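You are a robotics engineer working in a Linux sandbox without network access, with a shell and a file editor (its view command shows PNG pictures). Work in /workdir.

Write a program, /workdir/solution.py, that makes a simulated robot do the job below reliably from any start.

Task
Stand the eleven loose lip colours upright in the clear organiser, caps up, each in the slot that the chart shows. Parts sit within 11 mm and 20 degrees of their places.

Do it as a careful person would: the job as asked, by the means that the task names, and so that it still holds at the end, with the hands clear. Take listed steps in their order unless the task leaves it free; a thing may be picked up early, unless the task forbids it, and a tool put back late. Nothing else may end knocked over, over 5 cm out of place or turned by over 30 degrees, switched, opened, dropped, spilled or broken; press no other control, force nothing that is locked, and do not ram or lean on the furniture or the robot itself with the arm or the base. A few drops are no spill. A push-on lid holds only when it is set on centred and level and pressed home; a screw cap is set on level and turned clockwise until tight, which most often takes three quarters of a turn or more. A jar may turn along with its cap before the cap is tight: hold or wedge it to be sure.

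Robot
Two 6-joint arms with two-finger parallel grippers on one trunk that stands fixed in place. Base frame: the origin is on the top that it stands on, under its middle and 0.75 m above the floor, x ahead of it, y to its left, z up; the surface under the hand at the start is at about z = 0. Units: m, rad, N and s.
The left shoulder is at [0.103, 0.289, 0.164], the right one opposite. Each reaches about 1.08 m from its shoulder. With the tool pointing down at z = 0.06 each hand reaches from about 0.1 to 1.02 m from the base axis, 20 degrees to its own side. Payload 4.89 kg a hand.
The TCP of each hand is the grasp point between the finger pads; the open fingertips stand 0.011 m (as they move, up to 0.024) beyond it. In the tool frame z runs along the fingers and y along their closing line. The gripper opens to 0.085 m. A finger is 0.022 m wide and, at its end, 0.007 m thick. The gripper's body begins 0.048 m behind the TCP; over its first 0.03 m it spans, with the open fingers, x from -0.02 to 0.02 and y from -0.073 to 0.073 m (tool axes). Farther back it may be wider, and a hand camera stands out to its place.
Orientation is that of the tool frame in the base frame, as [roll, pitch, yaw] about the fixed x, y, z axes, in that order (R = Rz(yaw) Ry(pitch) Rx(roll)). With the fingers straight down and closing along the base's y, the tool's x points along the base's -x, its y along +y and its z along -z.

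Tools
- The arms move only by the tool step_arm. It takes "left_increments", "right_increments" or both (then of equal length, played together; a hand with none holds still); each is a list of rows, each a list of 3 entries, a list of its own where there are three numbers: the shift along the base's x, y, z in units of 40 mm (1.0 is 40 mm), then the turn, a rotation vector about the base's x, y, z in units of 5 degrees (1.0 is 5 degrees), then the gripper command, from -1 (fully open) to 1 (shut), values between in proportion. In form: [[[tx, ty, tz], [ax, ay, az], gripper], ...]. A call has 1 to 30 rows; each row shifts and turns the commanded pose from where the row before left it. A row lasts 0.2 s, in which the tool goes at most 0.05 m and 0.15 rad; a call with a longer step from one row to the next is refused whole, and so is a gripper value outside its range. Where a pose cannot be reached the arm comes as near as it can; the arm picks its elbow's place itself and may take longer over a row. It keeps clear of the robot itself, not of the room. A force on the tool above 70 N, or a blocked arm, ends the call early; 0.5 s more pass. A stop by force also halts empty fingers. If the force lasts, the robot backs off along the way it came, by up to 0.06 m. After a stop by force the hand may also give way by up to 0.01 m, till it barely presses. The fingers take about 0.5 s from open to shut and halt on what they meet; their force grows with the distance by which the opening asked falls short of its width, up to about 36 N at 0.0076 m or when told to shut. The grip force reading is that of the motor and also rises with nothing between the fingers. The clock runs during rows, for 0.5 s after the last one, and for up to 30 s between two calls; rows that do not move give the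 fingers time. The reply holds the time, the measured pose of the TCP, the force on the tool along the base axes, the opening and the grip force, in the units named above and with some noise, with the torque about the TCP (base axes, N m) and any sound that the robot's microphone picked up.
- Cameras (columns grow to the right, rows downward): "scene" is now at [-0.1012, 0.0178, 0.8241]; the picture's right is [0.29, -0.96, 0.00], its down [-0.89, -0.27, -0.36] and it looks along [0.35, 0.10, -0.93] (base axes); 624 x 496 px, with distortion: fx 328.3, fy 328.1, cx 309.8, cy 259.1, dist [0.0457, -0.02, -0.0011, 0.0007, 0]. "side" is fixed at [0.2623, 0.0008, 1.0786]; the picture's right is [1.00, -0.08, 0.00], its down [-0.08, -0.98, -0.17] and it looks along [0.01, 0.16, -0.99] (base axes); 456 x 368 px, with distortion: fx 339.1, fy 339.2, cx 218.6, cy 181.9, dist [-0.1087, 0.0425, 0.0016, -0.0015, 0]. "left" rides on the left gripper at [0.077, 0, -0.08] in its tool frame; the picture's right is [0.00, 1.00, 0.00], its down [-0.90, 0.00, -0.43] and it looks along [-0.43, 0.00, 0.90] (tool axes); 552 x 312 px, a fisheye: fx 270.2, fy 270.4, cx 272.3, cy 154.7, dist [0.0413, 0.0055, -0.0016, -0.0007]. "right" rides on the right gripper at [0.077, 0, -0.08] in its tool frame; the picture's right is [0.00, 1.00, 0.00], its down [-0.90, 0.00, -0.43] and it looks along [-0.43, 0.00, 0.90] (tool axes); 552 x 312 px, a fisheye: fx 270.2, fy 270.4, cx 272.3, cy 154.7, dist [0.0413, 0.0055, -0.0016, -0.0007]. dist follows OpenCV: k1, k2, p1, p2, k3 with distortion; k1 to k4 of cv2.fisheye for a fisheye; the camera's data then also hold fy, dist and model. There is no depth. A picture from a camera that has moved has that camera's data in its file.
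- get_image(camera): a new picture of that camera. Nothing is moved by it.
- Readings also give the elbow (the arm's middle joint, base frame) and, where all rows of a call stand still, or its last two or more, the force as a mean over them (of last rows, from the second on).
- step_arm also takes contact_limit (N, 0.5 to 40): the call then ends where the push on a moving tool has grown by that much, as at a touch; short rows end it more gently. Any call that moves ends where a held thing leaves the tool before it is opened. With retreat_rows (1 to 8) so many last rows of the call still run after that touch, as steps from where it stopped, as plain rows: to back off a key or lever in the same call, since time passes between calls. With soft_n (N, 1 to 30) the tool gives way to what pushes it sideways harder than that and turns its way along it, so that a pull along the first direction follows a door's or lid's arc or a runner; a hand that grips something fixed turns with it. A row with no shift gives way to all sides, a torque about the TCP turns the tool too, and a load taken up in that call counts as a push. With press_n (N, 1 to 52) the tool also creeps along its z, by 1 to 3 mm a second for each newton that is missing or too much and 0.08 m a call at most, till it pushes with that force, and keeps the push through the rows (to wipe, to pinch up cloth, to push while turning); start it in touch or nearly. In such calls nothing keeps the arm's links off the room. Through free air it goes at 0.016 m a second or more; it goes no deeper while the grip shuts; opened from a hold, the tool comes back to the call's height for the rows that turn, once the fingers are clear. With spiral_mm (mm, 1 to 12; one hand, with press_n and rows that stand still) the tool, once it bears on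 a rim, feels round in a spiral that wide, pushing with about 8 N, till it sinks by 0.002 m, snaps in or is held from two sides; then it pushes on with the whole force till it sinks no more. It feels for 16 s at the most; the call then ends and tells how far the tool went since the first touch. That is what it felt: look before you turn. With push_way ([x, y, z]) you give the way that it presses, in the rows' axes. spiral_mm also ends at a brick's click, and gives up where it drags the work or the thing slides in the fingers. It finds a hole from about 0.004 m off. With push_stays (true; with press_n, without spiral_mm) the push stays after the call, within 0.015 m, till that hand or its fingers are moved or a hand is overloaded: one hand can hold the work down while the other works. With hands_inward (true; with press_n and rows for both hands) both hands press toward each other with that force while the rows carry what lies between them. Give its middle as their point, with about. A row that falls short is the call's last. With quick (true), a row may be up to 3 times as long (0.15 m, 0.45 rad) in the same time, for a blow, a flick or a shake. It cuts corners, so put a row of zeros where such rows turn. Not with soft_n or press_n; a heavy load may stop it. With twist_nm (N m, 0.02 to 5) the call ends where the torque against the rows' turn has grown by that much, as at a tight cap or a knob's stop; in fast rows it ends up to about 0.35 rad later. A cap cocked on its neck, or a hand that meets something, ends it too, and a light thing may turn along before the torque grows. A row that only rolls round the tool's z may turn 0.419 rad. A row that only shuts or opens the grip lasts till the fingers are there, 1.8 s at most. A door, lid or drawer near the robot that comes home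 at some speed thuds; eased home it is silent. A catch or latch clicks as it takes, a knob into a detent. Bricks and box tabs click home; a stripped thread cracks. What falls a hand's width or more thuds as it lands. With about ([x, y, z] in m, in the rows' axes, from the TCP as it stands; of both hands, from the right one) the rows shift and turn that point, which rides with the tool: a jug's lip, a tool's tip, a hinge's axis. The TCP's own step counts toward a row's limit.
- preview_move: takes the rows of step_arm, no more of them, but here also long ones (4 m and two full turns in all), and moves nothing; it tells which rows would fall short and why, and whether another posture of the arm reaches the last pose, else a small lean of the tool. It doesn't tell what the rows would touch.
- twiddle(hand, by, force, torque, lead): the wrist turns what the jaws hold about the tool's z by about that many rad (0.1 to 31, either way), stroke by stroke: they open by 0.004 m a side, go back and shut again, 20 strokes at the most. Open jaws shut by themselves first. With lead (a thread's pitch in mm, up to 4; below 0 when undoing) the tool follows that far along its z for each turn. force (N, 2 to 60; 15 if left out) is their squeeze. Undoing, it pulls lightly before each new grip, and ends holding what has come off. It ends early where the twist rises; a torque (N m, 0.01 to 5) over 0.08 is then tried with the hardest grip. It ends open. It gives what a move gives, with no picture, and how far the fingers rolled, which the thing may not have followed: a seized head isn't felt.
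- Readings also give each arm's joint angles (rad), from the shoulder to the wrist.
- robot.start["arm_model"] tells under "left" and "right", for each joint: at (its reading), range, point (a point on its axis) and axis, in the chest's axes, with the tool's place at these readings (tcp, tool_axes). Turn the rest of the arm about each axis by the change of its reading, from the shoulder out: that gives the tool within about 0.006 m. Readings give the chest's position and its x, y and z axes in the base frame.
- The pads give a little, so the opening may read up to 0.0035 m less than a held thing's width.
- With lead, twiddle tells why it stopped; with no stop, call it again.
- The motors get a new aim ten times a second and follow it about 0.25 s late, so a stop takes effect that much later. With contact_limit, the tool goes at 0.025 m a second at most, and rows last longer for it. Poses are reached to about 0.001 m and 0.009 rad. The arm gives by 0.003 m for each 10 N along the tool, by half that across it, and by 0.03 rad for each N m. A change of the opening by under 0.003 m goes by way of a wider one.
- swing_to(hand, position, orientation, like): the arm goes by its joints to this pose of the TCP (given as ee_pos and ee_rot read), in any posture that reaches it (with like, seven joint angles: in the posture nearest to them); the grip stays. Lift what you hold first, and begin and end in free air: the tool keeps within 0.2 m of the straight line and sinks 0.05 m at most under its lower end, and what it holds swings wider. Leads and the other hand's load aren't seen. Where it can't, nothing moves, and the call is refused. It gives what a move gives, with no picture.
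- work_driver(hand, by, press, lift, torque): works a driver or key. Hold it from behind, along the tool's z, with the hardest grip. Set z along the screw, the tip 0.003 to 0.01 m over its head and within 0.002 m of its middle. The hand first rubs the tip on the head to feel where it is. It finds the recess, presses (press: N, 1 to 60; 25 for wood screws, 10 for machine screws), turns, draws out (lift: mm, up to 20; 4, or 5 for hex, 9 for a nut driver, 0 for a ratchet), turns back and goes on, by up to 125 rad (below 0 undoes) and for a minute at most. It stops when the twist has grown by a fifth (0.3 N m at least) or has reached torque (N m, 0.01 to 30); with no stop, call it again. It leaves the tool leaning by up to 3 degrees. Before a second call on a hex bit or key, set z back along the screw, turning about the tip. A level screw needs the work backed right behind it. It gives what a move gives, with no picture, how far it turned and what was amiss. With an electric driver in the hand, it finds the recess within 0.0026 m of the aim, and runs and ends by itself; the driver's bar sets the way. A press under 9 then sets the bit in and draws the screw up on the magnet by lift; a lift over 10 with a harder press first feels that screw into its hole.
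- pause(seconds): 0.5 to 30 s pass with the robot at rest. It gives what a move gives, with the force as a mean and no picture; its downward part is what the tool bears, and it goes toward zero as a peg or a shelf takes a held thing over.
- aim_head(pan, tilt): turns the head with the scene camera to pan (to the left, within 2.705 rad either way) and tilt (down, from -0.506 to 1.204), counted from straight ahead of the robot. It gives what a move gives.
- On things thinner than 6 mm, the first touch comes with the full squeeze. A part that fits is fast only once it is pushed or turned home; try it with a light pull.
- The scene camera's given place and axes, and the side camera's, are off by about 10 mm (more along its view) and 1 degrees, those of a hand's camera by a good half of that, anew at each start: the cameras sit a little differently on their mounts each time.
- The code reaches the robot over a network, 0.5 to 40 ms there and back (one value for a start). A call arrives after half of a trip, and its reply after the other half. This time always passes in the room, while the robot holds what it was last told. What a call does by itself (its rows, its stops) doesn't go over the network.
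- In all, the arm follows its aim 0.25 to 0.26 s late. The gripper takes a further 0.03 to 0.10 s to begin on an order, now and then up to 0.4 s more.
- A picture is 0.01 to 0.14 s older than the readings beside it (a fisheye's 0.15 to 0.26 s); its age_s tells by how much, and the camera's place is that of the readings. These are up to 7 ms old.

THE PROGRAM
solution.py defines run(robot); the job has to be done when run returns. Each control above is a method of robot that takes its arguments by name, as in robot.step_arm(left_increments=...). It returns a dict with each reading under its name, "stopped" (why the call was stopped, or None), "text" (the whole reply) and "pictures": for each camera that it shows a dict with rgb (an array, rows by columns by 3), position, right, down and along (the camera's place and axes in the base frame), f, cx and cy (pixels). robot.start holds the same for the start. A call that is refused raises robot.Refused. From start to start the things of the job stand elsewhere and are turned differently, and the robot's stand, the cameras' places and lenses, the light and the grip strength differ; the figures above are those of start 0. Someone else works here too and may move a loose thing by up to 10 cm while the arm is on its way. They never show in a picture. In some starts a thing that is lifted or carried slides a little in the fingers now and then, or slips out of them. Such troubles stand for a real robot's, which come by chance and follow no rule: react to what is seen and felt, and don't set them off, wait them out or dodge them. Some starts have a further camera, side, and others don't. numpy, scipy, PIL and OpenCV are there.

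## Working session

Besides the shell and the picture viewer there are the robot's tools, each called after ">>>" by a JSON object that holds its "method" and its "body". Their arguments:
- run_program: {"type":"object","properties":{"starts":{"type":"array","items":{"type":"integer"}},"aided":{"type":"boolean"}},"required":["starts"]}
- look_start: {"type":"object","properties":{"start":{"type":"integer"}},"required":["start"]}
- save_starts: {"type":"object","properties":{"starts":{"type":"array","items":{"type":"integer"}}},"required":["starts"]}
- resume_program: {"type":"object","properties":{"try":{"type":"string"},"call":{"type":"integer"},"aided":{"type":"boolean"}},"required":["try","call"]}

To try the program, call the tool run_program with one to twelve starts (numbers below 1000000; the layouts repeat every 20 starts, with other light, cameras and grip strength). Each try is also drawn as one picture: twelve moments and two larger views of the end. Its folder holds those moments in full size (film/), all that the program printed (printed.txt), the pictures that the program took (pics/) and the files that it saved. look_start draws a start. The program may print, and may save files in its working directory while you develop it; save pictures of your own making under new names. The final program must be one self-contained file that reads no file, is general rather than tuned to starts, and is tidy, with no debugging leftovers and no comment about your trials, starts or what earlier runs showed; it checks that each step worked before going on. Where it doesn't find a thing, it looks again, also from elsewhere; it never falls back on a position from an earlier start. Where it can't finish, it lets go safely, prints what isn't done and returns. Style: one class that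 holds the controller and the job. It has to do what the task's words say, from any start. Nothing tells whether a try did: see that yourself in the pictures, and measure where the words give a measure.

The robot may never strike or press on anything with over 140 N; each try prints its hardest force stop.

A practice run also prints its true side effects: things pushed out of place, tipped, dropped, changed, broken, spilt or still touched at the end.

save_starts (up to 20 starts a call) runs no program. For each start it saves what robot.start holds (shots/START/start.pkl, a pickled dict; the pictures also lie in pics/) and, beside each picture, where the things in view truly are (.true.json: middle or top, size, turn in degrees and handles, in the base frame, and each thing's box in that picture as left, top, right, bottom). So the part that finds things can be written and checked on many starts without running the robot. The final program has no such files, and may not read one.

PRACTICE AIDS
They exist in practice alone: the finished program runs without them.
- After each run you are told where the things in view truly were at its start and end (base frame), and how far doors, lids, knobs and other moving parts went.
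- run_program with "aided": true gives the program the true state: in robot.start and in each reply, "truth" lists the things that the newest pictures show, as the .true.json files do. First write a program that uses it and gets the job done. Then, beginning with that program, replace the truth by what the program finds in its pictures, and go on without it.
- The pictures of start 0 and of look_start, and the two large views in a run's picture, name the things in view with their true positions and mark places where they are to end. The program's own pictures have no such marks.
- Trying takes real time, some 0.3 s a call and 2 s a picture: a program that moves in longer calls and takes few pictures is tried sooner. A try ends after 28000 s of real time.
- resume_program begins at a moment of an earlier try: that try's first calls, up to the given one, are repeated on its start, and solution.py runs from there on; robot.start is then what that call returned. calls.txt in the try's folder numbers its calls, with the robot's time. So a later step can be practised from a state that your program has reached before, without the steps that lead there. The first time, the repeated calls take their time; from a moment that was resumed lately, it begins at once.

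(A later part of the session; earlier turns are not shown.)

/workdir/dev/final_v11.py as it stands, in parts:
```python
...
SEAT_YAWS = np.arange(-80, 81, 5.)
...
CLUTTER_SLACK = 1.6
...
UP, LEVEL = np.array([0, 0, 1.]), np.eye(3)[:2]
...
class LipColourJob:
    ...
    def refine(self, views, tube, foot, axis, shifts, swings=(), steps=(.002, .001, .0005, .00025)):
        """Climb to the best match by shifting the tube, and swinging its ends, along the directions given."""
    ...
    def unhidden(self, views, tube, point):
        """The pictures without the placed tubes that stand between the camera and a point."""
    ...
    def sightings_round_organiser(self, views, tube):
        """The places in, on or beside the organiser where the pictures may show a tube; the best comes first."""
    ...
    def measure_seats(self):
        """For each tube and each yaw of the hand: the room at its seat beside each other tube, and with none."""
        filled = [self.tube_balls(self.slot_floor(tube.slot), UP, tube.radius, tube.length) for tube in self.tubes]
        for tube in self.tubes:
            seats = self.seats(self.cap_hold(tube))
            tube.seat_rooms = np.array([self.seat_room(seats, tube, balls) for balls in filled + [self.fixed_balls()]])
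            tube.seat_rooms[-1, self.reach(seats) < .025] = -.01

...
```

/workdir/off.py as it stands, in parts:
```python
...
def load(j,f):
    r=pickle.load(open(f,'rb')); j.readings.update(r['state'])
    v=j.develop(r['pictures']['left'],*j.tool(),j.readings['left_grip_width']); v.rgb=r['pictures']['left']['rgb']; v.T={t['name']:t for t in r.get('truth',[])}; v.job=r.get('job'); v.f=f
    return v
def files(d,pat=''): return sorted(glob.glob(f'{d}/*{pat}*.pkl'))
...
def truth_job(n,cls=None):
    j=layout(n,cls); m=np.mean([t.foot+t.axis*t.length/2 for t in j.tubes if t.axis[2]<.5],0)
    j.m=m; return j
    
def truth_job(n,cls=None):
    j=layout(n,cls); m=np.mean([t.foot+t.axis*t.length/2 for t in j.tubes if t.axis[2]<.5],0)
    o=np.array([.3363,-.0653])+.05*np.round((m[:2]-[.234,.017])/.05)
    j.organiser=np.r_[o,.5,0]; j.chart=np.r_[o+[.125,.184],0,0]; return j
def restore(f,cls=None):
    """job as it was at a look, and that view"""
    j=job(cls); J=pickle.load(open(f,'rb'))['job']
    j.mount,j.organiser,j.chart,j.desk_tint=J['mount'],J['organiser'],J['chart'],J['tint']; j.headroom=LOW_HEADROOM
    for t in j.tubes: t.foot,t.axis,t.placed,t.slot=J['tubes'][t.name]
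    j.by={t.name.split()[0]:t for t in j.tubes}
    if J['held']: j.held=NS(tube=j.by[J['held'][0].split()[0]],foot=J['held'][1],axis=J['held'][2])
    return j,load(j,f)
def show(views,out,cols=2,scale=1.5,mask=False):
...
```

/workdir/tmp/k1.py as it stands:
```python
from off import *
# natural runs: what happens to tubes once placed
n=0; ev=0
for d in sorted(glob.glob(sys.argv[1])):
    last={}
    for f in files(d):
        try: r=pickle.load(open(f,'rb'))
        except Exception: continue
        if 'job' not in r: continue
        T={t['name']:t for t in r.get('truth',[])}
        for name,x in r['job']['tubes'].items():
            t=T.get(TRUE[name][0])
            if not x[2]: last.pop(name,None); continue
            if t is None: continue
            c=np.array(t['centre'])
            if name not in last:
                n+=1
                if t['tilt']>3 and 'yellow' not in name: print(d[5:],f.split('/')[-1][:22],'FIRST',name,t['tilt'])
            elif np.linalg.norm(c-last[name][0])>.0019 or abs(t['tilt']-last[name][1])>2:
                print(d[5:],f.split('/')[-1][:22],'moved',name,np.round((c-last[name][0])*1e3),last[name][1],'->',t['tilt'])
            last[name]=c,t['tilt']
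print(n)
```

```bash
cd /workdir && python tmp/k1.py runs/038_start152 | cut -c1-260 | tail -40; grep -n "cherry\|lean\|review\|REV\|coral\|nude\|lilac\|heard" runs/038_start152/log.txt | cut -c1-220 | tail -70
```

```text
038_start152 054_lilac_<genexpr>.pk moved cherry gloss [-35.  13. -19.] 0 -> 102
11
17:  40   64.3  104     lilac gloss (1, 5) [ 2.3 -2.   1. ]
21:  40   64.3  104     coral gloss (1, 1) [ 0.1 -1.5  0. ]
22:  40   64.3  104     nude gloss (1, 0) [-0.1 -1.3 -0.5]
23:  40   64.3  104     cherry gloss (0, 4) [ 0.3 -0.5 -0.5]
145: 309  420.7  541 inspect cherry gloss (array([ 0.291, -0.068,  0.008]), array([-1.  , -0.09,  0.  ])) true [-81, 45, 8] t90 err [-0.3, -0.7, -0.5]
146: 309  420.7  541 take cherry gloss 0
148: 309  420.7  542 take cherry gloss 64
153: 326  446.2  565 inspect cherry gloss (array([0.35 , 0.023, 0.008]), array([0.25, 0.97, 0.  ])) true [23, 176, 8] t90 err [-0.3, -1.9, -0.5]
154: 326  446.2  565 take cherry gloss 1
162: 346  470.6  592   placed cherry gloss true [15, -39, 40] t0 err [-1.0, 0.1, -0.5]
164: 350  474.3  597 inspect coral gloss (array([ 0.274, -0.212,  0.007]), array([-1.  ,  0.07,  0.  ])) true [-96, -93, 7] t90 err [-0.5, -0.5, 0.0]
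165: 350  474.3  597 take coral gloss 0
167: 350  474.3  597 take coral gloss 78
172: 366  499.9  625 inspect coral gloss (array([0.35 , 0.024, 0.007]), array([0.25, 0.97, 0.  ])) true [23, 175, 7] t90 err [-0.2, -1.5, 0.0]
173: 366  499.9  625 take coral gloss 1
181: 385  525.0  654   placed coral gloss true [37, 40, 42] t0 err [1.4, 0.1, 0.5]
183: 389  529.0  660 inspect nude gloss (array([ 0.311, -0.111,  0.006]), array([-1.  , -0.02,  0.  ])) true [-67, 4, 7] t90 err [-0.4, -0.1, -0.5]
184: 389  529.0  660 take nude gloss 0
186: 389  529.0  660 take nude gloss 52
191: 405  553.7  686 inspect nude gloss (array([0.346, 0.014, 0.006]), array([0.25, 0.97, 0.  ])) true [20, 171, 7] t90 err [1.0, -0.7, -0.5]
192: 405  553.7  686 take nude gloss 1
200: 424  577.7  715   placed nude gloss true [39, 67, 50] t0 err [-1.0, -0.8, 0.0]
202: 428  581.8  720 inspect lilac gloss (array([ 0.273, -0.244,  0.009]), array([-0.98, -0.22,  0.  ])) true [-98, -136, 8] t89 err [0.1, -0.2, 1.0]
203: 428  581.8  720 take lilac gloss 0
205: 428  581.8  720 take lilac gloss 89
210: 444  607.9  745 inspect lilac gloss (array([0.35 , 0.026, 0.009]), array([0.25, 0.97, 0.  ])) true [22, 177, 8] t89 err [0.9, 0.1, 1.0]
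211: 444  607.9  745 take lilac gloss 1
219: 467  635.6  780   placed lilac gloss true [40, -64, 44] t0 err [0.3, -0.5, 0.0]
220: 467  635.6  780 review 1 None
227: 491  656.2  808   lean cherry gloss -0.012 28 true 102
228: 491  656.2  808   REV cherry gloss PLACED true [-20, -26, 21] t102 err [34.0, -12.9, 18.5]
229: 493  660.5  811 end; previews 76
```

View /workdir/runs/038_start152/film.png

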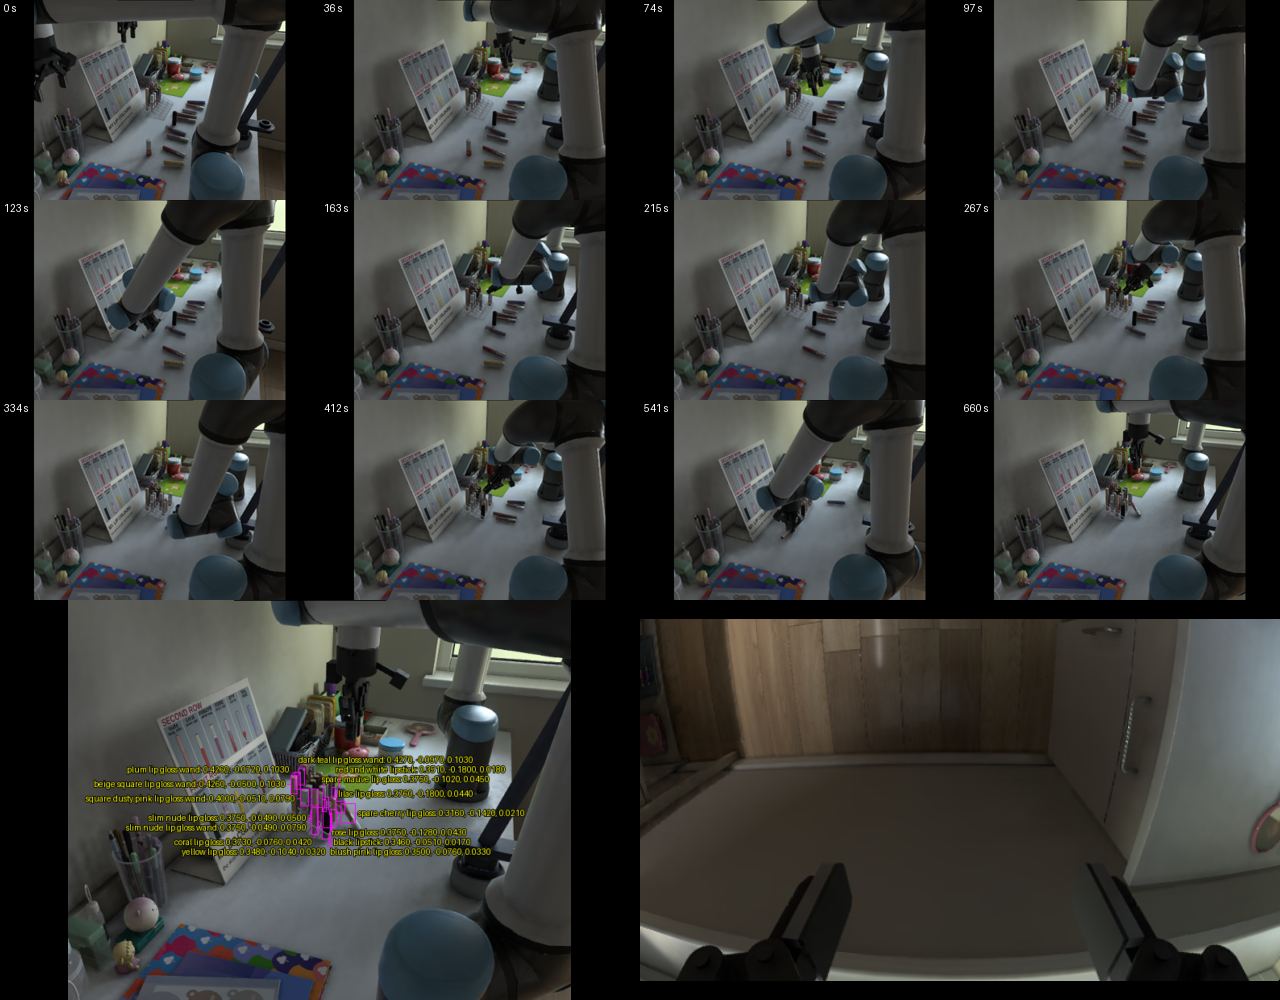

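```bash
cd /workdir && sed -n 208,229p runs/038_start152/log.txt | cut -c1-240; sed -n 448,470p runs/038_start152/calls.txt | cut -c1-200; ls runs/038_start152/*.pkl | tail -9; cat > tmp/m6.py <<'EOF'
from off import *
fs=files('runs/038_start152')[-8:]
vs=[restore(f)[1] for f in fs]
show(vs,'tmp/m6.png',cols=2,scale=1.3)
for v in vs[:3]:
    print(v.f,{k:(t['centre'],t['tilt']) for k,t in v.T.items() if any(s in k for s in('cherry','lilac lip','grey lip','red and','organiser'))})
EOF
python tmp/m6.py
```

```text
 439  599.2  737   laid [0.362, 0.072, 0.056, -105.0, -0.115]
 444  607.9  745 look 52 <genexpr> [0.383, 0.154, 0.069, 74.92, -45.206]
 444  607.9  745 inspect lilac gloss (array([0.35 , 0.026, 0.009]), array([0.25, 0.97, 0.  ])) true [22, 177, 8] t89 err [0.9, 0.1, 1.0]
 444  607.9  745 take lilac gloss 1
 449  612.9  749   took True [0.374, 0.119, 0.026, 75.206, -44.519] w 0.0180
 453  619.8  759 look 53 <genexpr> [0.36, -0.229, 0.144, 39.969, 45.436]
 453  619.8  759   hold true [38, -101, 85] t1 err [-0.1, -1.2, -0.7]
   stop 462 [0.3627, -0.1915, 0.1039] [0.2, 0.7, 0.7] stopped in row 5 (left hand): the force on the tool changed by as much as was asked; the commanded pose now li []
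   stop 463 [0.3619, -0.1921, 0.1038] [-0.1, 0.5, 1.4] stopped in row 3 (left hand): the force on the tool changed by as much as was asked; the commanded pose now li []
 463  631.5  775   lowered [0.362, -0.192, 0.104, 40.485, 45.436] foot off [-1.  -0.7 -0.4] axis [-0.002  0.004  1.   ] F [-0.1, 0.5, 1.4]
 467  635.6  780 look 54 <genexpr> [0.337, -0.213, 0.138, 40.485, 45.436]
 467  635.6  780   placed lilac gloss true [40, -64, 44] t0 err [0.3, -0.5, 0.0]
 467  635.6  780 review 1 None
 471  639.8  785 look 55 <genexpr> [0.376, -0.115, 0.198, -0.023, -5.214]
 475  643.8  793 look 56 <genexpr> [0.334, -0.08, 0.141, -50.11, 28.19]
 479  646.8  796 look 57 <genexpr> [0.349, -0.106, 0.152, -25.301, 14.897]
 483  650.0  800 look 58 <genexpr> [0.294, -0.116, 0.127, 0.32, 41.998]
 487  653.2  804 look 59 <genexpr> [0.35, -0.123, 0.147, 24.9, 15.069]
 491  656.2  807 look 60 <genexpr> [0.338, -0.151, 0.143, 50.11, 28.132]
 491  656.2  808   lean cherry gloss -0.012 28 true 102
 491  656.2  808   REV cherry gloss PLACED true [-20, -26, 21] t102 err [34.0, -12.9, 18.5]
 493  660.5  811 end; previews 76
448 612.0 s step_arm
449 612.9 s step_arm
450 613.3 s preview_move
451 618.8 s step_arm
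452 619.8 s pause
453 619.8 s get_image
454 621.4 s step_arm
455 622.1 s step_arm
456 622.8 s step_arm
457 623.5 s step_arm
458 624.3 s step_arm
459 625.6 s step_arm
460 627.3 s step_arm
461 629.0 s step_arm
462 630.5 s step_arm
463 631.5 s step_arm
464 632.5 s step_arm
465 634.6 s step_arm
466 635.6 s pause
467 635.6 s get_image
468 635.7 s preview_move
469 638.8 s step_arm
470 639.8 s pause
runs/038_start152/052_lilac_<genexpr>.pkl
runs/038_start152/053_lilac_<genexpr>.pkl
runs/038_start152/054_lilac_<genexpr>.pkl
runs/038_start152/055_rev01_<genexpr>.pkl
runs/038_start152/056_rev01_<genexpr>.pkl
runs/038_start152/057_rev01_<genexpr>.pkl
runs/038_start152/058_rev01_<genexpr>.pkl
runs/038_start152/059_rev01_<genexpr>.pkl
runs/038_start152/060_rev01_<genexpr>.pkl
runs/038_start152/053_lilac_<genexpr>.pkl {'grey lip gloss': ([0.376, -0.155, 0.03], 0), 'lilac lip gloss': ([0.374, -0.217, 0.085], 1), 'spare cherry lip gloss': ([0.351, -0.155, 0.04], 0), 'red and white lipstick': ([0.351, -0.18, 0.018], 0), 'lilac lip gloss wand': ([0.374, -0.218, 0.107], 1), 'spare cherry lip gloss wand': ([0.351, -0.155, 0.064], 0), 'red and white lipstick cap': ([0.351, -0.18, 0.055], 0)}
runs/038_start152/054_lilac_<genexpr>.pkl {'grey lip gloss': ([0.376, -0.155, 0.03], 0), 'lilac lip gloss': ([0.376, -0.18, 0.044], 0), 'spare cherry lip gloss': ([0.316, -0.142, 0.021], 102), 'red and white lipstick': ([0.351, -0.18, 0.018], 0), 'lilac lip gloss wand': ([0.376, -0.18, 0.067], 0), 'red and white lipstick cap': ([0.351, -0.18, 0.055], 0), 'grey lip gloss wand': ([0.376, -0.155, 0.064], 0)}
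runs/038_start152/055_rev01_<genexpr>.pkl {'grey lip gloss': ([0.376, -0.155, 0.03], 0), 'lilac lip gloss': ([0.376, -0.18, 0.044], 0), 'spare cherry lip gloss': ([0.316, -0.142, 0.021], 102), 'red and white lipstick': ([0.351, -0.18, 0.018], 0)}
```

View /workdir/tmp/m6.png

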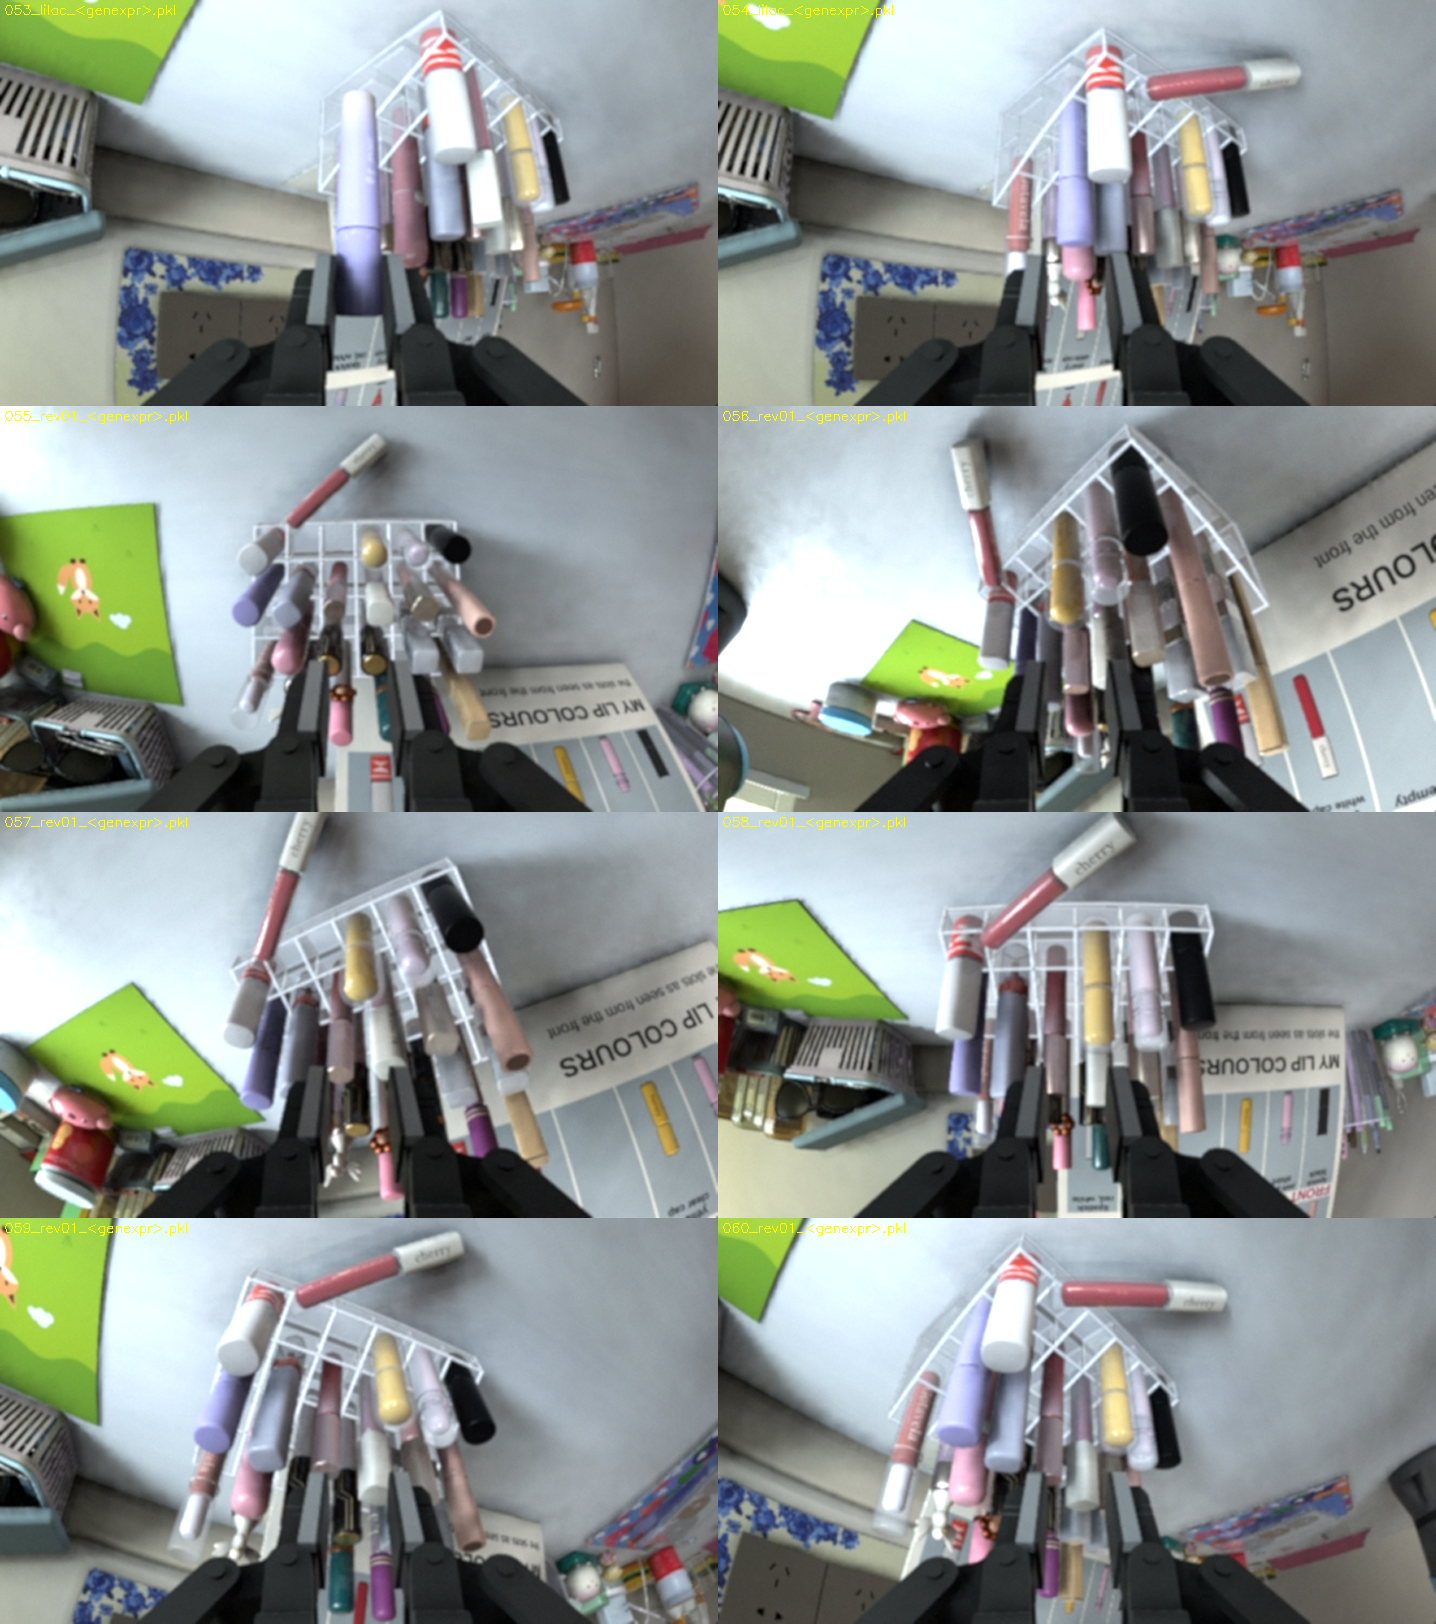

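```bash
cd /workdir && cat > tmp/m7.py <<'EOF'
from off import *
j=truth_job(12); j.measure_seats(); N=[t.name[:4] for t in j.tubes]+['FIX']
sel=[k for k,y in enumerate(SEAT_YAWS) if y%10==0 or abs(y) in (35,45)]
for k,t in enumerate(j.tubes):
    print('%-10s'%(N[k]+str(t.slot).replace(' ','')),*['%4d'%y for y in SEAT_YAWS[sel]])
    for i,r in enumerate(t.seat_rooms):
        if i!=k and (r[t.seat_rooms[-1]>0].min()<.006 or i==11): print('   %-7s'%N[i],*['%4.0f'%(x*1e3) if not -.001<x<.0095 else '%4.1f'%(x*1e3) for x in r[sel]])
fs=files('runs/038_start152','rev01'); j,_=restore(fs[0]); vs=[load(j,f) for f in fs]
for v in vs: v.slack=CLUTTER_SLACK
for t in j.tubes:
    s=j.refine(j.unhidden(vs,t,t.foot),t,t.foot,UP,LEVEL,steps=(.002,.001)); t0=time.time(); b=j.sightings_round_organiser(vs,t)[0]
    print(t.name,'%.2f shown %.1f'%(s.score,s.shown),np.round((s.foot-t.foot)*1e3),'best %.2f'%b.score,np.round((b.foot-t.foot)*1e3),np.round(b.axis,2),'%.1fs'%(time.time()-t0))
EOF
python tmp/m7.py; grep -n "def check_standing" -A32 dev/final_v11.py
```

```text
red (0,5)   -80  -70  -60  -50  -45  -40  -35  -30  -20  -10    0   10   20   30   35   40   45   50   60   70   80
   yell     6.9  4.7  0.5 -0.7   -2   -1 -0.5  3.6   12   22   27   30   30   30   30   30   30   30   30   30   30
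   pale      -7 -0.5  8.5   13  8.5  5.4  5.5  9.0   22   30   30   30   30   30   30   30   30   30   30   30   30
   lila      -5   -4   -2  0.5  2.1  3.7  5.1  6.3  8.5   11   13   11  8.7  6.5  5.3  4.0  2.5  0.8   -2   -4   -4
   grey     -11   -7   -1  2.6  2.8  2.9  3.6  4.8  8.0  9.2   11   14   18   20   21   22   23   23   20   18   15
   rose     -15  -11   -4  0.7  2.6  4.6  7.7   11   20   28   30   30   30   30   30   30   30   30   30   30   30
   mauv      -9  -15  -19  -10   -6   -2  3.1  8.2   20   30   30   30   30   30   30   30   30   30   30   30   30
   cora      -4  5.3   -3  6.5   12   16   20   24   30   30   30   30   30   30   30   30   30   30   30   30   30
   cher      -2   -6  -10  -12  -14  -13  -12  -10   -8   -7   -7   -3   -2 -0.6  0.7  2.2  3.8  5.4  8.0   10   13
   FIX      -20  -12   -3  6.0   10   15   20   20   22   24   25   24   23   22   21   20   20   19   17   15   14
blac(0,0)   -80  -70  -60  -50  -45  -40  -35  -30  -20  -10    0   10   20   30   35   40   45   50   60   70   80
   yell      30   30   28   25   24   23   22   22   19   17   10  3.4   -3   -8  -10  -11  -14  -12  -11   -9   -5
   pale      11  8.9  6.8  4.2  2.7  1.1 -0.4   -2   -3   -4   -7   -8   -9  -11  -12  -14  -15  -14  -11   -7   -3
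   grey      30   30   30   30   30   30   30   30   30   30   30   30   30   23   19   16   11  6.1   -4  1.4   -4
   rose      30   30   30   30   30   30   30   30   30   30   30   30   23   11  5.9  0.8   -4   -8  -16  -13   -7
   mauv      30   30   30   30   30   30   30   30   30   30   30   28   20   11  7.7  4.5  2.5  0.1   -6  -12  -17
   cora      16   19   22   24   25   24   23   22   19   16   13   11   10  7.0  5.8  5.0  4.8  4.7  0.9   -5   -8
   nude      -3 -0.6  0.4  3.0  4.6  6.2  7.6  8.8   11   13   15   13   11  9.0  7.8  6.5  5.0  3.4  0.6 -0.6   -2
   cher      30   30   30   30   30   30   30   30   30   30   30   26   18   11  5.7  0.2   -5   -3  4.2  -11  -19
   FIX       12   13   14   16   17   18   18   19   20   21   22   21   20   18   17   16   11  6.4   -2  -13  -21
yell(0,2)   -80  -70  -60  -50  -45  -40  -35  -30  -20  -10    0   10   20   30   35   40   45   50   60   70   80
   pale    -0.3   -5   -9  -13  -11  -13  -14  -13  -11  -10   -8   -5   -4   -2 -1.0  0.7  2.4  3.9  6.6  9.0   11
   lila      30   30   30   30   30   30   30   30   30   30   30   30   25   15   10  4.5 -0.3   -5  -10   -9   -3
   grey      30   30   30   30   30   30   30   30   30   30   28   25   18   10  5.8  2.5  0.1   -2   -7  -13  -14
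   rose      17   20   22   25   26   25   24   22   20   17   13   11  9.2  6.4  5.0  4.1  3.8  3.7  1.7   -3   -7
   mauv      -4   -3   -1  2.0  3.6  5.2  6.6  7.8   10   13   15   13   10  8.0  6.8  5.5  4.0  2.3   -1   -3   -3
   cora      -9   -5  0.4  3.1  3.3  3.5  4.2  5.6  8.6   10   13   16   19   22   23   24   25   24   22   20   16
   nude     -20  -15   -9   -2  1.6  3.6  6.8   11   19   27   30   30   30   30   30   30   30   30   30   30   30
   cher      30   30   30   28   27   26   25   24   21   19   11  2.6   -4   -9  -11  -14  -17  -15  -12  -11   -9
   FIX      -18  -10   -2   10   16   22   25   26   27   29   30   29   27   26   23   16   11  7.0   -1  -10  -17
pale(0,1)   -80  -70  -60  -50  -45  -40  -35  -30  -20  -10    0   10   20   30   35   40   45   50   60   70   80
   blac      -2   -5   -5   -7   -8   -8   -7   -8   -9   -7   -4   -2   -2 -0.9 -1.0  0.5  2.0  3.5  6.0  8.2   10
   yell     9.0  6.8  4.8  2.2  0.7 -0.8   -2   -3   -4   -6   -9  -10  -11  -13  -14  -15  -15  -14  -13   -9   -5
   lila      30   30   30   30   30   30   30   30   30   30   30   30   30   24   19   15   11  5.7  0.4  8.1   -4
   grey      30   30   30   30   30   30   30   30   30   30   30   30   24   14  8.4  2.9   -2   -6  -12  -10   -5
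   rose      30   30   30   30   30   30   30   30   30   30   30   29   21   13  9.2  6.1  4.0  2.2   -3   -9  -12
   mauv      16   19   21   23   24   23   22   21   19   16   13   11   10  6.9  5.7  5.0  4.8  4.7  0.6   -5   -9
   cora      -3 -0.6  0.2  2.6  4.1  5.7  7.1  8.3   10   12   15   13   11  8.5  7.3  6.0  4.5  2.9  0.4 -0.6   -3
   nude      -9   -5  0.7  5.6  5.8  5.9  6.5  7.6   11   12   14   17   20   22   23   24   25   24   22   20   17
   cher      30   30   30   30   30   30   30   30   30   30   27   17  7.1   -2   -6  -10  -11  -10   -6   -2  0.8
   FIX     -0.6  5.0   13   21   24   24   25   25   27   29   29   29   27   25   23   16   11  6.9   -2  -11  -18
lila(1,5)   -80  -70  -60  -50  -45  -40  -35  -30  -20  -10    0   10   20   30   35   40   45   50   60   70   80
   red      4.0  3.5  3.6  3.6  3.8  4.3  5.3  6.1  7.7   10   11  9.5  7.6  6.1  5.4  4.6  4.0  3.6  3.7  3.5  3.7
   grey      -2   -6  -10  -10  -10  -11  -12  -10   -8   -7   -7   -4   -2 -0.9  0.1  1.5  2.9  4.5  7.1  9.2   11
   rose     7.1  5.5  2.8  0.7  0.7  0.7  1.6  4.3   11   17   21   22   24   26   27   28   29   30   30   30   30
   cher      -4   -3   -2  1.0  2.7  0.8  0.2   -2   -4   -3   -4   -2  1.3  3.5  4.2  4.6  4.8  5.0  6.8   10   11
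   FIX      -20  -13   -8   -2 -0.1  1.5  2.1  3.1  6.3  7.4  9.4  8.7  6.6  4.6  3.4  2.0  0.5   -1   -4   -5   -6
grey(1,4)   -80  -70  -60  -50  -45  -40  -35  -30  -20  -10    0   10   20   30   35   40   45   50   60   70   80
   lila      11  9.0  7.1  4.5  3.1  1.7  0.4 -0.5   -1   -2   -5   -7   -8  -10  -10   -9   -9  -10   -8   -6   -3
   rose    -0.2   -5   -7   -8   -8   -8   -9   -8   -6   -5   -4   -2  0.7  1.3  2.2  3.5  4.9  6.4  9.0   11   13
   mauv     4.2  2.7 -0.0   -1   -2   -2   -1  1.5  8.0   14   21   21   23   26   27   27   28   29   30   30   30
   nude     -10   -6  5.9  6.8  2.5  1.3  5.7   11   20   30   30   30   30   30   30   30   30   30   30   30   30
   cher      -6   -7   -9   -8   -7   -8   -9   -8   -6   -2  2.8   -1   -5   -8   -8   -9   -7   -9   -9   -7   -6
   FIX      -19  -12   -7   -2  0.2  1.7  2.5  3.5  6.3  7.7   10  7.9  6.5  3.8  2.7  2.0  0.5 -1.0   -3   -4   -6
rose(1,3)   -80  -70  -60  -50  -45  -40  -35  -30  -20  -10    0   10   20   30   35   40   45   50   60   70   80
   yell     3.5  5.2  6.5  8.4  9.0  8.0  7.4  6.7  5.0  4.2  3.2  3.0  1.6  4.1  4.8  6.2  7.7  9.1   12   13   15
   lila      30   30   30   30   29   28   28   27   24   22   21   18   11  4.4  1.4  0.9  0.9  0.7  0.7  2.5  4.2
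   grey      12   11  8.8  6.3  5.0  3.8  2.8  2.0  1.2   -2   -4   -5   -6   -8   -9  -10  -11  -10  -11   -9   -5
   mauv      -3   -8  -10  -12  -11  -10   -8   -7   -5   -4   -3 -0.9  2.1  2.8  3.6  4.6  5.7  7.0   10   12   13
   cora     4.2  2.7 -0.1   -1   -1   -1  1.0  3.7   11   17   23   24   26   29   30   30   30   30   30   30   30
   nude     2.0 -0.4   -4   -8   -9   -7   -3  0.7  9.3   19   29   30   30   30   30   30   30   30   30   30   30
   cher      14   13   10  7.9  7.4  7.2  6.8  6.2  4.1  0.9   -2   -4   -4   -3   -2 -0.7  1.0  0.2   -2   -4   -3
   FIX      -20  -12   -6   -1  2.0  3.3  4.6  5.8  7.8  9.3   11  9.5  7.9  6.1  4.9  3.5  2.2  0.9   -5  -11  -18
mauv(1,2)   -80  -70  -60  -50  -45  -40  -35  -30  -20  -10    0   10   20   30   35   40   45   50   60   70   80
   yell     0.4   -2  0.0   -2 -0.7  0.1  0.8  1.6  2.9  4.9  6.5  4.7  2.8  1.5  0.8 -0.0 -0.9   -2 -0.5   -1  0.3
   grey      30   30   30   29   28   28   27   26   24   22   21   19   13  5.9  3.9  3.7  3.7  3.7  3.8  5.6  7.4
   rose      14   12   10  7.2  5.8  4.6  3.6  2.9  1.9 -0.5   -2   -4   -5   -7   -7   -7   -7   -6   -5   -5   -2
   cora      -2   -5   -7   -7   -7   -8   -9   -7   -5   -4   -3 -0.7  1.5  2.0  2.8  3.9  5.2  6.5  9.2   11   13
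   nude      -5   -7  -10  -12  -13  -10   -7   -5  0.4  6.4   14   22   25   28   29   29   30   30   30   30   30
   cher      30   30   30   30   30   29   29   28   25   18   10  5.7  5.7  7.3  9.1   11   12   13   14   14   13
   FIX      -18  -11   -6 -0.4  0.9  2.3  3.6  4.6  6.8  8.6   11  8.8  7.0  4.8  3.8  2.6  1.2 -0.1   -5  -10  -18
cora(1,1)   -80  -70  -60  -50  -45  -40  -35  -30  -20  -10    0   10   20   30   35   40   45   50   60   70   80
   yell      15   14   12   10  8.5  7.0  5.9  4.3  3.0  3.5  4.7  5.2  6.5  8.2  8.8   10   11   10  8.3  6.9  5.1
   pale     1.9 -0.6 -0.1 -0.8  0.1  1.0  1.7  2.6  3.8  5.6  7.3  5.5  3.9  2.6  1.8  1.0  0.1 -0.9 -0.5 -0.4  1.9
   rose      30   30   30   30   30   30   29   29   26   24   23   20   14  7.1  4.2  2.7  2.8  2.7  3.3  6.0  7.7
   mauv      13   11  9.3  6.7  5.4  4.1  3.1  2.2  1.4 -1.0   -3   -4   -5   -7   -8  -10  -11  -10  -10   -8   -3
   nude      -4   -7  -10  -12  -11   -9   -8   -6   -4   -3   -3 -0.6  2.4  3.1  3.9  4.9  6.1  7.4   10   12   14
   FIX       -5   -2   -2  0.1  1.4  2.7  4.1  5.3  7.3  8.9   11  9.1  7.4  5.5  4.3  3.0  1.6  0.4   -5  -11  -19
nude(1,0)   -80  -70  -60  -50  -45  -40  -35  -30  -20  -10    0   10   20   30   35   40   45   50   60   70   80
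   cora      20   19   17   15   15   14   13   12   10  8.0  6.1  4.1  2.3  0.6 -0.0  0.2  0.7  1.1  2.9  4.4  5.6
   FIX       -3   -1 -0.9  1.4  2.7  3.7  4.9  6.1  7.8  9.4   11   10  7.9  6.1  5.1  3.9  2.6  1.3 -0.7   -8   -9
cher(0,4)   -80  -70  -60  -50  -45  -40  -35  -30  -20  -10    0   10   20   30   35   40   45   50   60   70   80
   red       22   20   19   17   16   15   14   13   10  8.1  5.6  3.9  4.0  3.5  3.7  3.5  3.6  4.2  5.7  7.2  8.5
   lila      15   18   20   22   23   22   21   20   18   15   13   11   10  7.1  6.0  5.3  4.9  4.7  3.6  1.4   -2
   grey      -3 -0.4  0.2  2.1  3.4  4.8  6.1  7.4  9.3   11   13   11  9.5  7.6  6.4  5.1  3.6  2.3  0.3 -0.4   -3
   rose     0.3  3.6  5.9  7.1  7.3  7.5  8.1  9.1   12   13   15   17   20   22   23   24   25   24   23   21   18
   mauv    -0.6   -3   -1  6.1   10   13   17   20   26   29   30   30   30   30   30   30   30   30   30   30   30
   nude      -4   12  3.6  7.1   12   17   21   26   30   30   30   30   30   30   30   30   30   30   30   30   30
   FIX       -2   -6  3.2   15   21   26   27   28   30   30   30   30   30   29   27   26   25   24   16  8.9  2.9
red and white lipstick 0.41 shown 3.1 [1. 0. 0.] best 0.37 [ 1. -0.  1.] [-0.04  0.    1.  ] 2.2s
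black lipstick 0.66 shown 3.1 [-3.  0.  0.] best 0.60 [-2.  0. -1.] [-0.  0.  1.] 1.5s
yellow gloss 0.51 shown 4.8 [-2. -2.  0.] best 0.53 [ 1. -1. -3.] [-0.03  0.01  1.  ] 2.3s
pale pink gloss 0.41 shown 3.6 [-1.  0.  0.] best 0.37 [-0. -1. -1.] [-0.01  0.02  1.  ] 1.9s
lilac gloss 0.52 shown 0.3 [0. 0. 0.] best 0.37 [ 19.   7. 111.] [-0.16 -0.01 -0.99] 2.5s
grey gloss 0.46 shown 0.3 [-3. -4.  0.] best 0.28 [-14.  -9.   8.] [0.12 0.05 0.99] 2.4s
rose gloss 0.39 shown 1.1 [-1.  0.  0.] best 0.33 [-80.   2.  14.] [ 0.79 -0.58 -0.21] 2.7s
mauve gloss 0.40 shown 0.9 [-1. -1.  0.] best 0.39 [-41. -73.  19.] [-0.59  0.79 -0.17] 2.4s
coral gloss 0.27 shown 0.7 [-2.  1.  0.] best 0.43 [-38. -90.  22.] [-0.66  0.72 -0.22] 2.1s
nude gloss 0.52 shown 2.0 [0. 2. 0.] best 0.45 [ 3.  1. -1.] [-0.02  0.    1.  ] 2.3s
cherry gloss 0.22 shown 5.9 [-20.  -3.   0.] best 0.66 [-10. -15.  24.] [-0.67  0.72 -0.18] 2.5s
1005:    def check_standing(self, views, tube):
1006-        """A tube no longer counts as placed where the pictures plainly show it leaning, or its slot empty."""
1007-        floor = self.slot_floor(tube.slot)
1008-        views = self.unhidden(views, tube, floor)
1009-        upright = self.refine_upright(views, tube)
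1010-        axes = np.vstack([unit(UP + slope * heading(np.arange(0, 360, 20))) for slope in (.25, .4, .58)])
1011-        feet = floor + .012 * (UP - axes)
1012-        best = self.rate(views, tube, feet, axes, .002)[0].argmax()
1013-        leaning = self.refine(views, tube, feet[best], axes[best], LEVEL, LEVEL, steps=(.002, .001))
1014-        if leaning.score > max(.36, 1.3 * upright.score) and leaning.shown > .7 and leaning.axis[2] < UPRIGHT:
1015-            tube.foot, tube.axis, tube.placed, tube.last_seen = leaning.foot, leaning.axis, False, floor
1016-        elif upright.score < .15 and upright.shown > 1.5:
1017-            tube.foot, tube.placed, tube.last_seen = None, False, floor
1018-
1019-    def settle(self, views, tube, seen):
1020-        """Take a sighting as a tube's place, resting on the desk or a slot's floor if it is close to that.
1021-        Its upper end is taken for the cap."""
1022-        cap_up = seen.axis[2] > 0
1023-        foot, axis = (seen.foot, seen.axis) if cap_up else (seen.foot + tube.length * seen.axis, -seen.axis)
1024-        row, column = np.floor(self.rim_grid(foot + .012 * axis)).astype(int)
1025-        inside = 0 <= row < 2 and 0 <= column < 6
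1026-        over_floor = self.lowest_point(tube, foot, axis) - (SLOT_FLOORS[row] if inside else 0)
1027-        if over_floor < .005:
1028-            foot = foot - over_floor * UP
1029-            if not inside and not .1 < axis[2] < .98:
1030-                place = (foot, axis) if axis[2] > .5 else (seen.foot, unit(seen.axis * [1, 1, 0]))
1031-                seen = self.refine_on_desk(self.unhidden(views, tube, seen.middle), tube, *place)
1032-                foot, axis = seen.foot, seen.axis
1033-        tube.placed = bool(cap_up and (row, column) == tube.slot and over_floor < .008 and axis[2] > UPRIGHT)
1034-        tube.foot, tube.axis = (self.slot_floor(tube.slot), UP) if tube.placed else (foot, axis)
1035-        tube.last_seen = None if tube.placed else seen.middle
1036-
1037-    def review(self, doubted=None, least=.36):
```

```bash
cd /workdir && cat > tmp/m8.py <<'EOF'
from off import *
T={}
for f in files('runs/038_start152')+files('runs/038_start58'):
    r=pickle.load(open(f,'rb'))
    for t in r.get('truth',[]): T[t['name']]=t
for n,t in sorted(T.items(),key=lambda e:(round(e[1]['centre'][0]/.026),-e[1]['centre'][1])):
    if .3<t['centre'][0]<.45 and -.2<t['centre'][1]<0: print(n,t['centre'],t.get('size'),t['yaw'],t['tilt'])
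fs=files('runs/038_start58','rev01'); vs=[restore(f)[1] for f in fs]
for v in vs: v.crop=(150,20,400,260)
show([vs[0],vs[2]],'tmp/m6.png',cols=2,scale=3.2)
EOF
python tmp/m8.py
```

```text
black lipstick [0.348, -0.051, 0.017] [0.019, 0.019, 0.028] -94.0 0
black lipstick cap [0.348, -0.051, 0.052] [0.019, 0.019, 0.041] -94.0 0
blush pink lip gloss [0.348, -0.076, 0.033] [0.018, 0.018, 0.06] 26.0 0
blush pink lip gloss wand [0.348, -0.076, 0.052] [0.017, 0.017, 0.062] 26.0 0
yellow lip gloss [0.348, -0.103, 0.032] [0.022, 0.022, 0.058] 86.0 0
yellow lip gloss wand [0.348, -0.103, 0.053] [0.022, 0.022, 0.064] 86.0 0
spare cherry lip gloss [0.349, -0.154, 0.04] [0.015, 0.015, 0.073] 72.0 0
spare cherry lip gloss wand [0.349, -0.154, 0.064] [0.015, 0.015, 0.078] 72.0 0
red and white lipstick [0.35, -0.181, 0.018] [0.02, 0.02, 0.03] -173.0 0
red and white lipstick cap [0.35, -0.181, 0.055] [0.02, 0.02, 0.042] -173.0 0
slim nude lip gloss [0.374, -0.049, 0.05] [0.013, 0.013, 0.084] 76.0 0
slim nude lip gloss wand [0.374, -0.049, 0.079] [0.013, 0.013, 0.092] 76.0 0
coral lip gloss [0.374, -0.076, 0.042] [0.014, 0.014, 0.069] 62.0 0
coral lip gloss wand [0.374, -0.076, 0.067] [0.014, 0.014, 0.076] 62.0 0
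spare mauve lip gloss [0.374, -0.101, 0.045] [0.015, 0.015, 0.073] 57.0 0
spare mauve lip gloss wand [0.374, -0.101, 0.069] [0.015, 0.015, 0.078] 57.0 0
rose lip gloss [0.375, -0.129, 0.043] [0.013, 0.013, 0.07] 89.0 0
rose lip gloss wand [0.375, -0.129, 0.066] [0.013, 0.013, 0.074] 89.0 0
grey lip gloss [0.375, -0.155, 0.03] [0.017, 0.017, 0.044] 125.0 0
grey lip gloss wand [0.375, -0.155, 0.064] [0.017, 0.017, 0.083] 125.0 0
lilac lip gloss [0.376, -0.179, 0.044] [0.017, 0.017, 0.072] 130.0 0
lilac lip gloss wand [0.376, -0.179, 0.067] [0.018, 0.018, 0.073] 130.0 0
square dusty pink lip gloss wand [0.401, -0.051, 0.079] [0.015, 0.015, 0.08] -90.0 0
square dusty pink lip gloss [0.401, -0.051, 0.054] [0.015, 0.015, 0.075] -90.0 0
square mauve-pink lip gloss wand [0.401, -0.076, 0.078] [0.015, 0.015, 0.078] -90.0 0
black-capped rosewood lip gloss wand [0.401, -0.105, 0.078] [0.016, 0.016, 0.081] -90.0 0
black-capped terracotta lip gloss wand [0.402, -0.131, 0.078] [0.016, 0.016, 0.081] -90.0 0
pink pearl lip gloss wand [0.402, -0.155, 0.077] [0.018, 0.018, 0.081] -90.0 0
pink pearl lip gloss [0.402, -0.155, 0.05] [0.018, 0.018, 0.067] -90.0 0
beige square lip gloss wand [0.426, -0.05, 0.103] [0.012, 0.012, 0.093] -90.0 0
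beige square lip gloss [0.426, -0.05, 0.074] [0.012, 0.012, 0.085] -90.0 0
plum lip gloss wand [0.427, -0.072, 0.103] [0.013, 0.013, 0.092] -90.0 0
dark teal lip gloss wand [0.427, -0.097, 0.103] [0.014, 0.014, 0.091] -90.0 0
pink rosette lip gloss wand [0.427, -0.124, 0.102] [0.016, 0.017, 0.09] -90.0 0
dove-topped lip gloss wand [0.428, -0.154, 0.093] [0.023, 0.018, 0.083] -90.0 0
brick-red lip gloss wand [0.428, -0.18, 0.095] [0.017, 0.017, 0.08] -90.0 0
```

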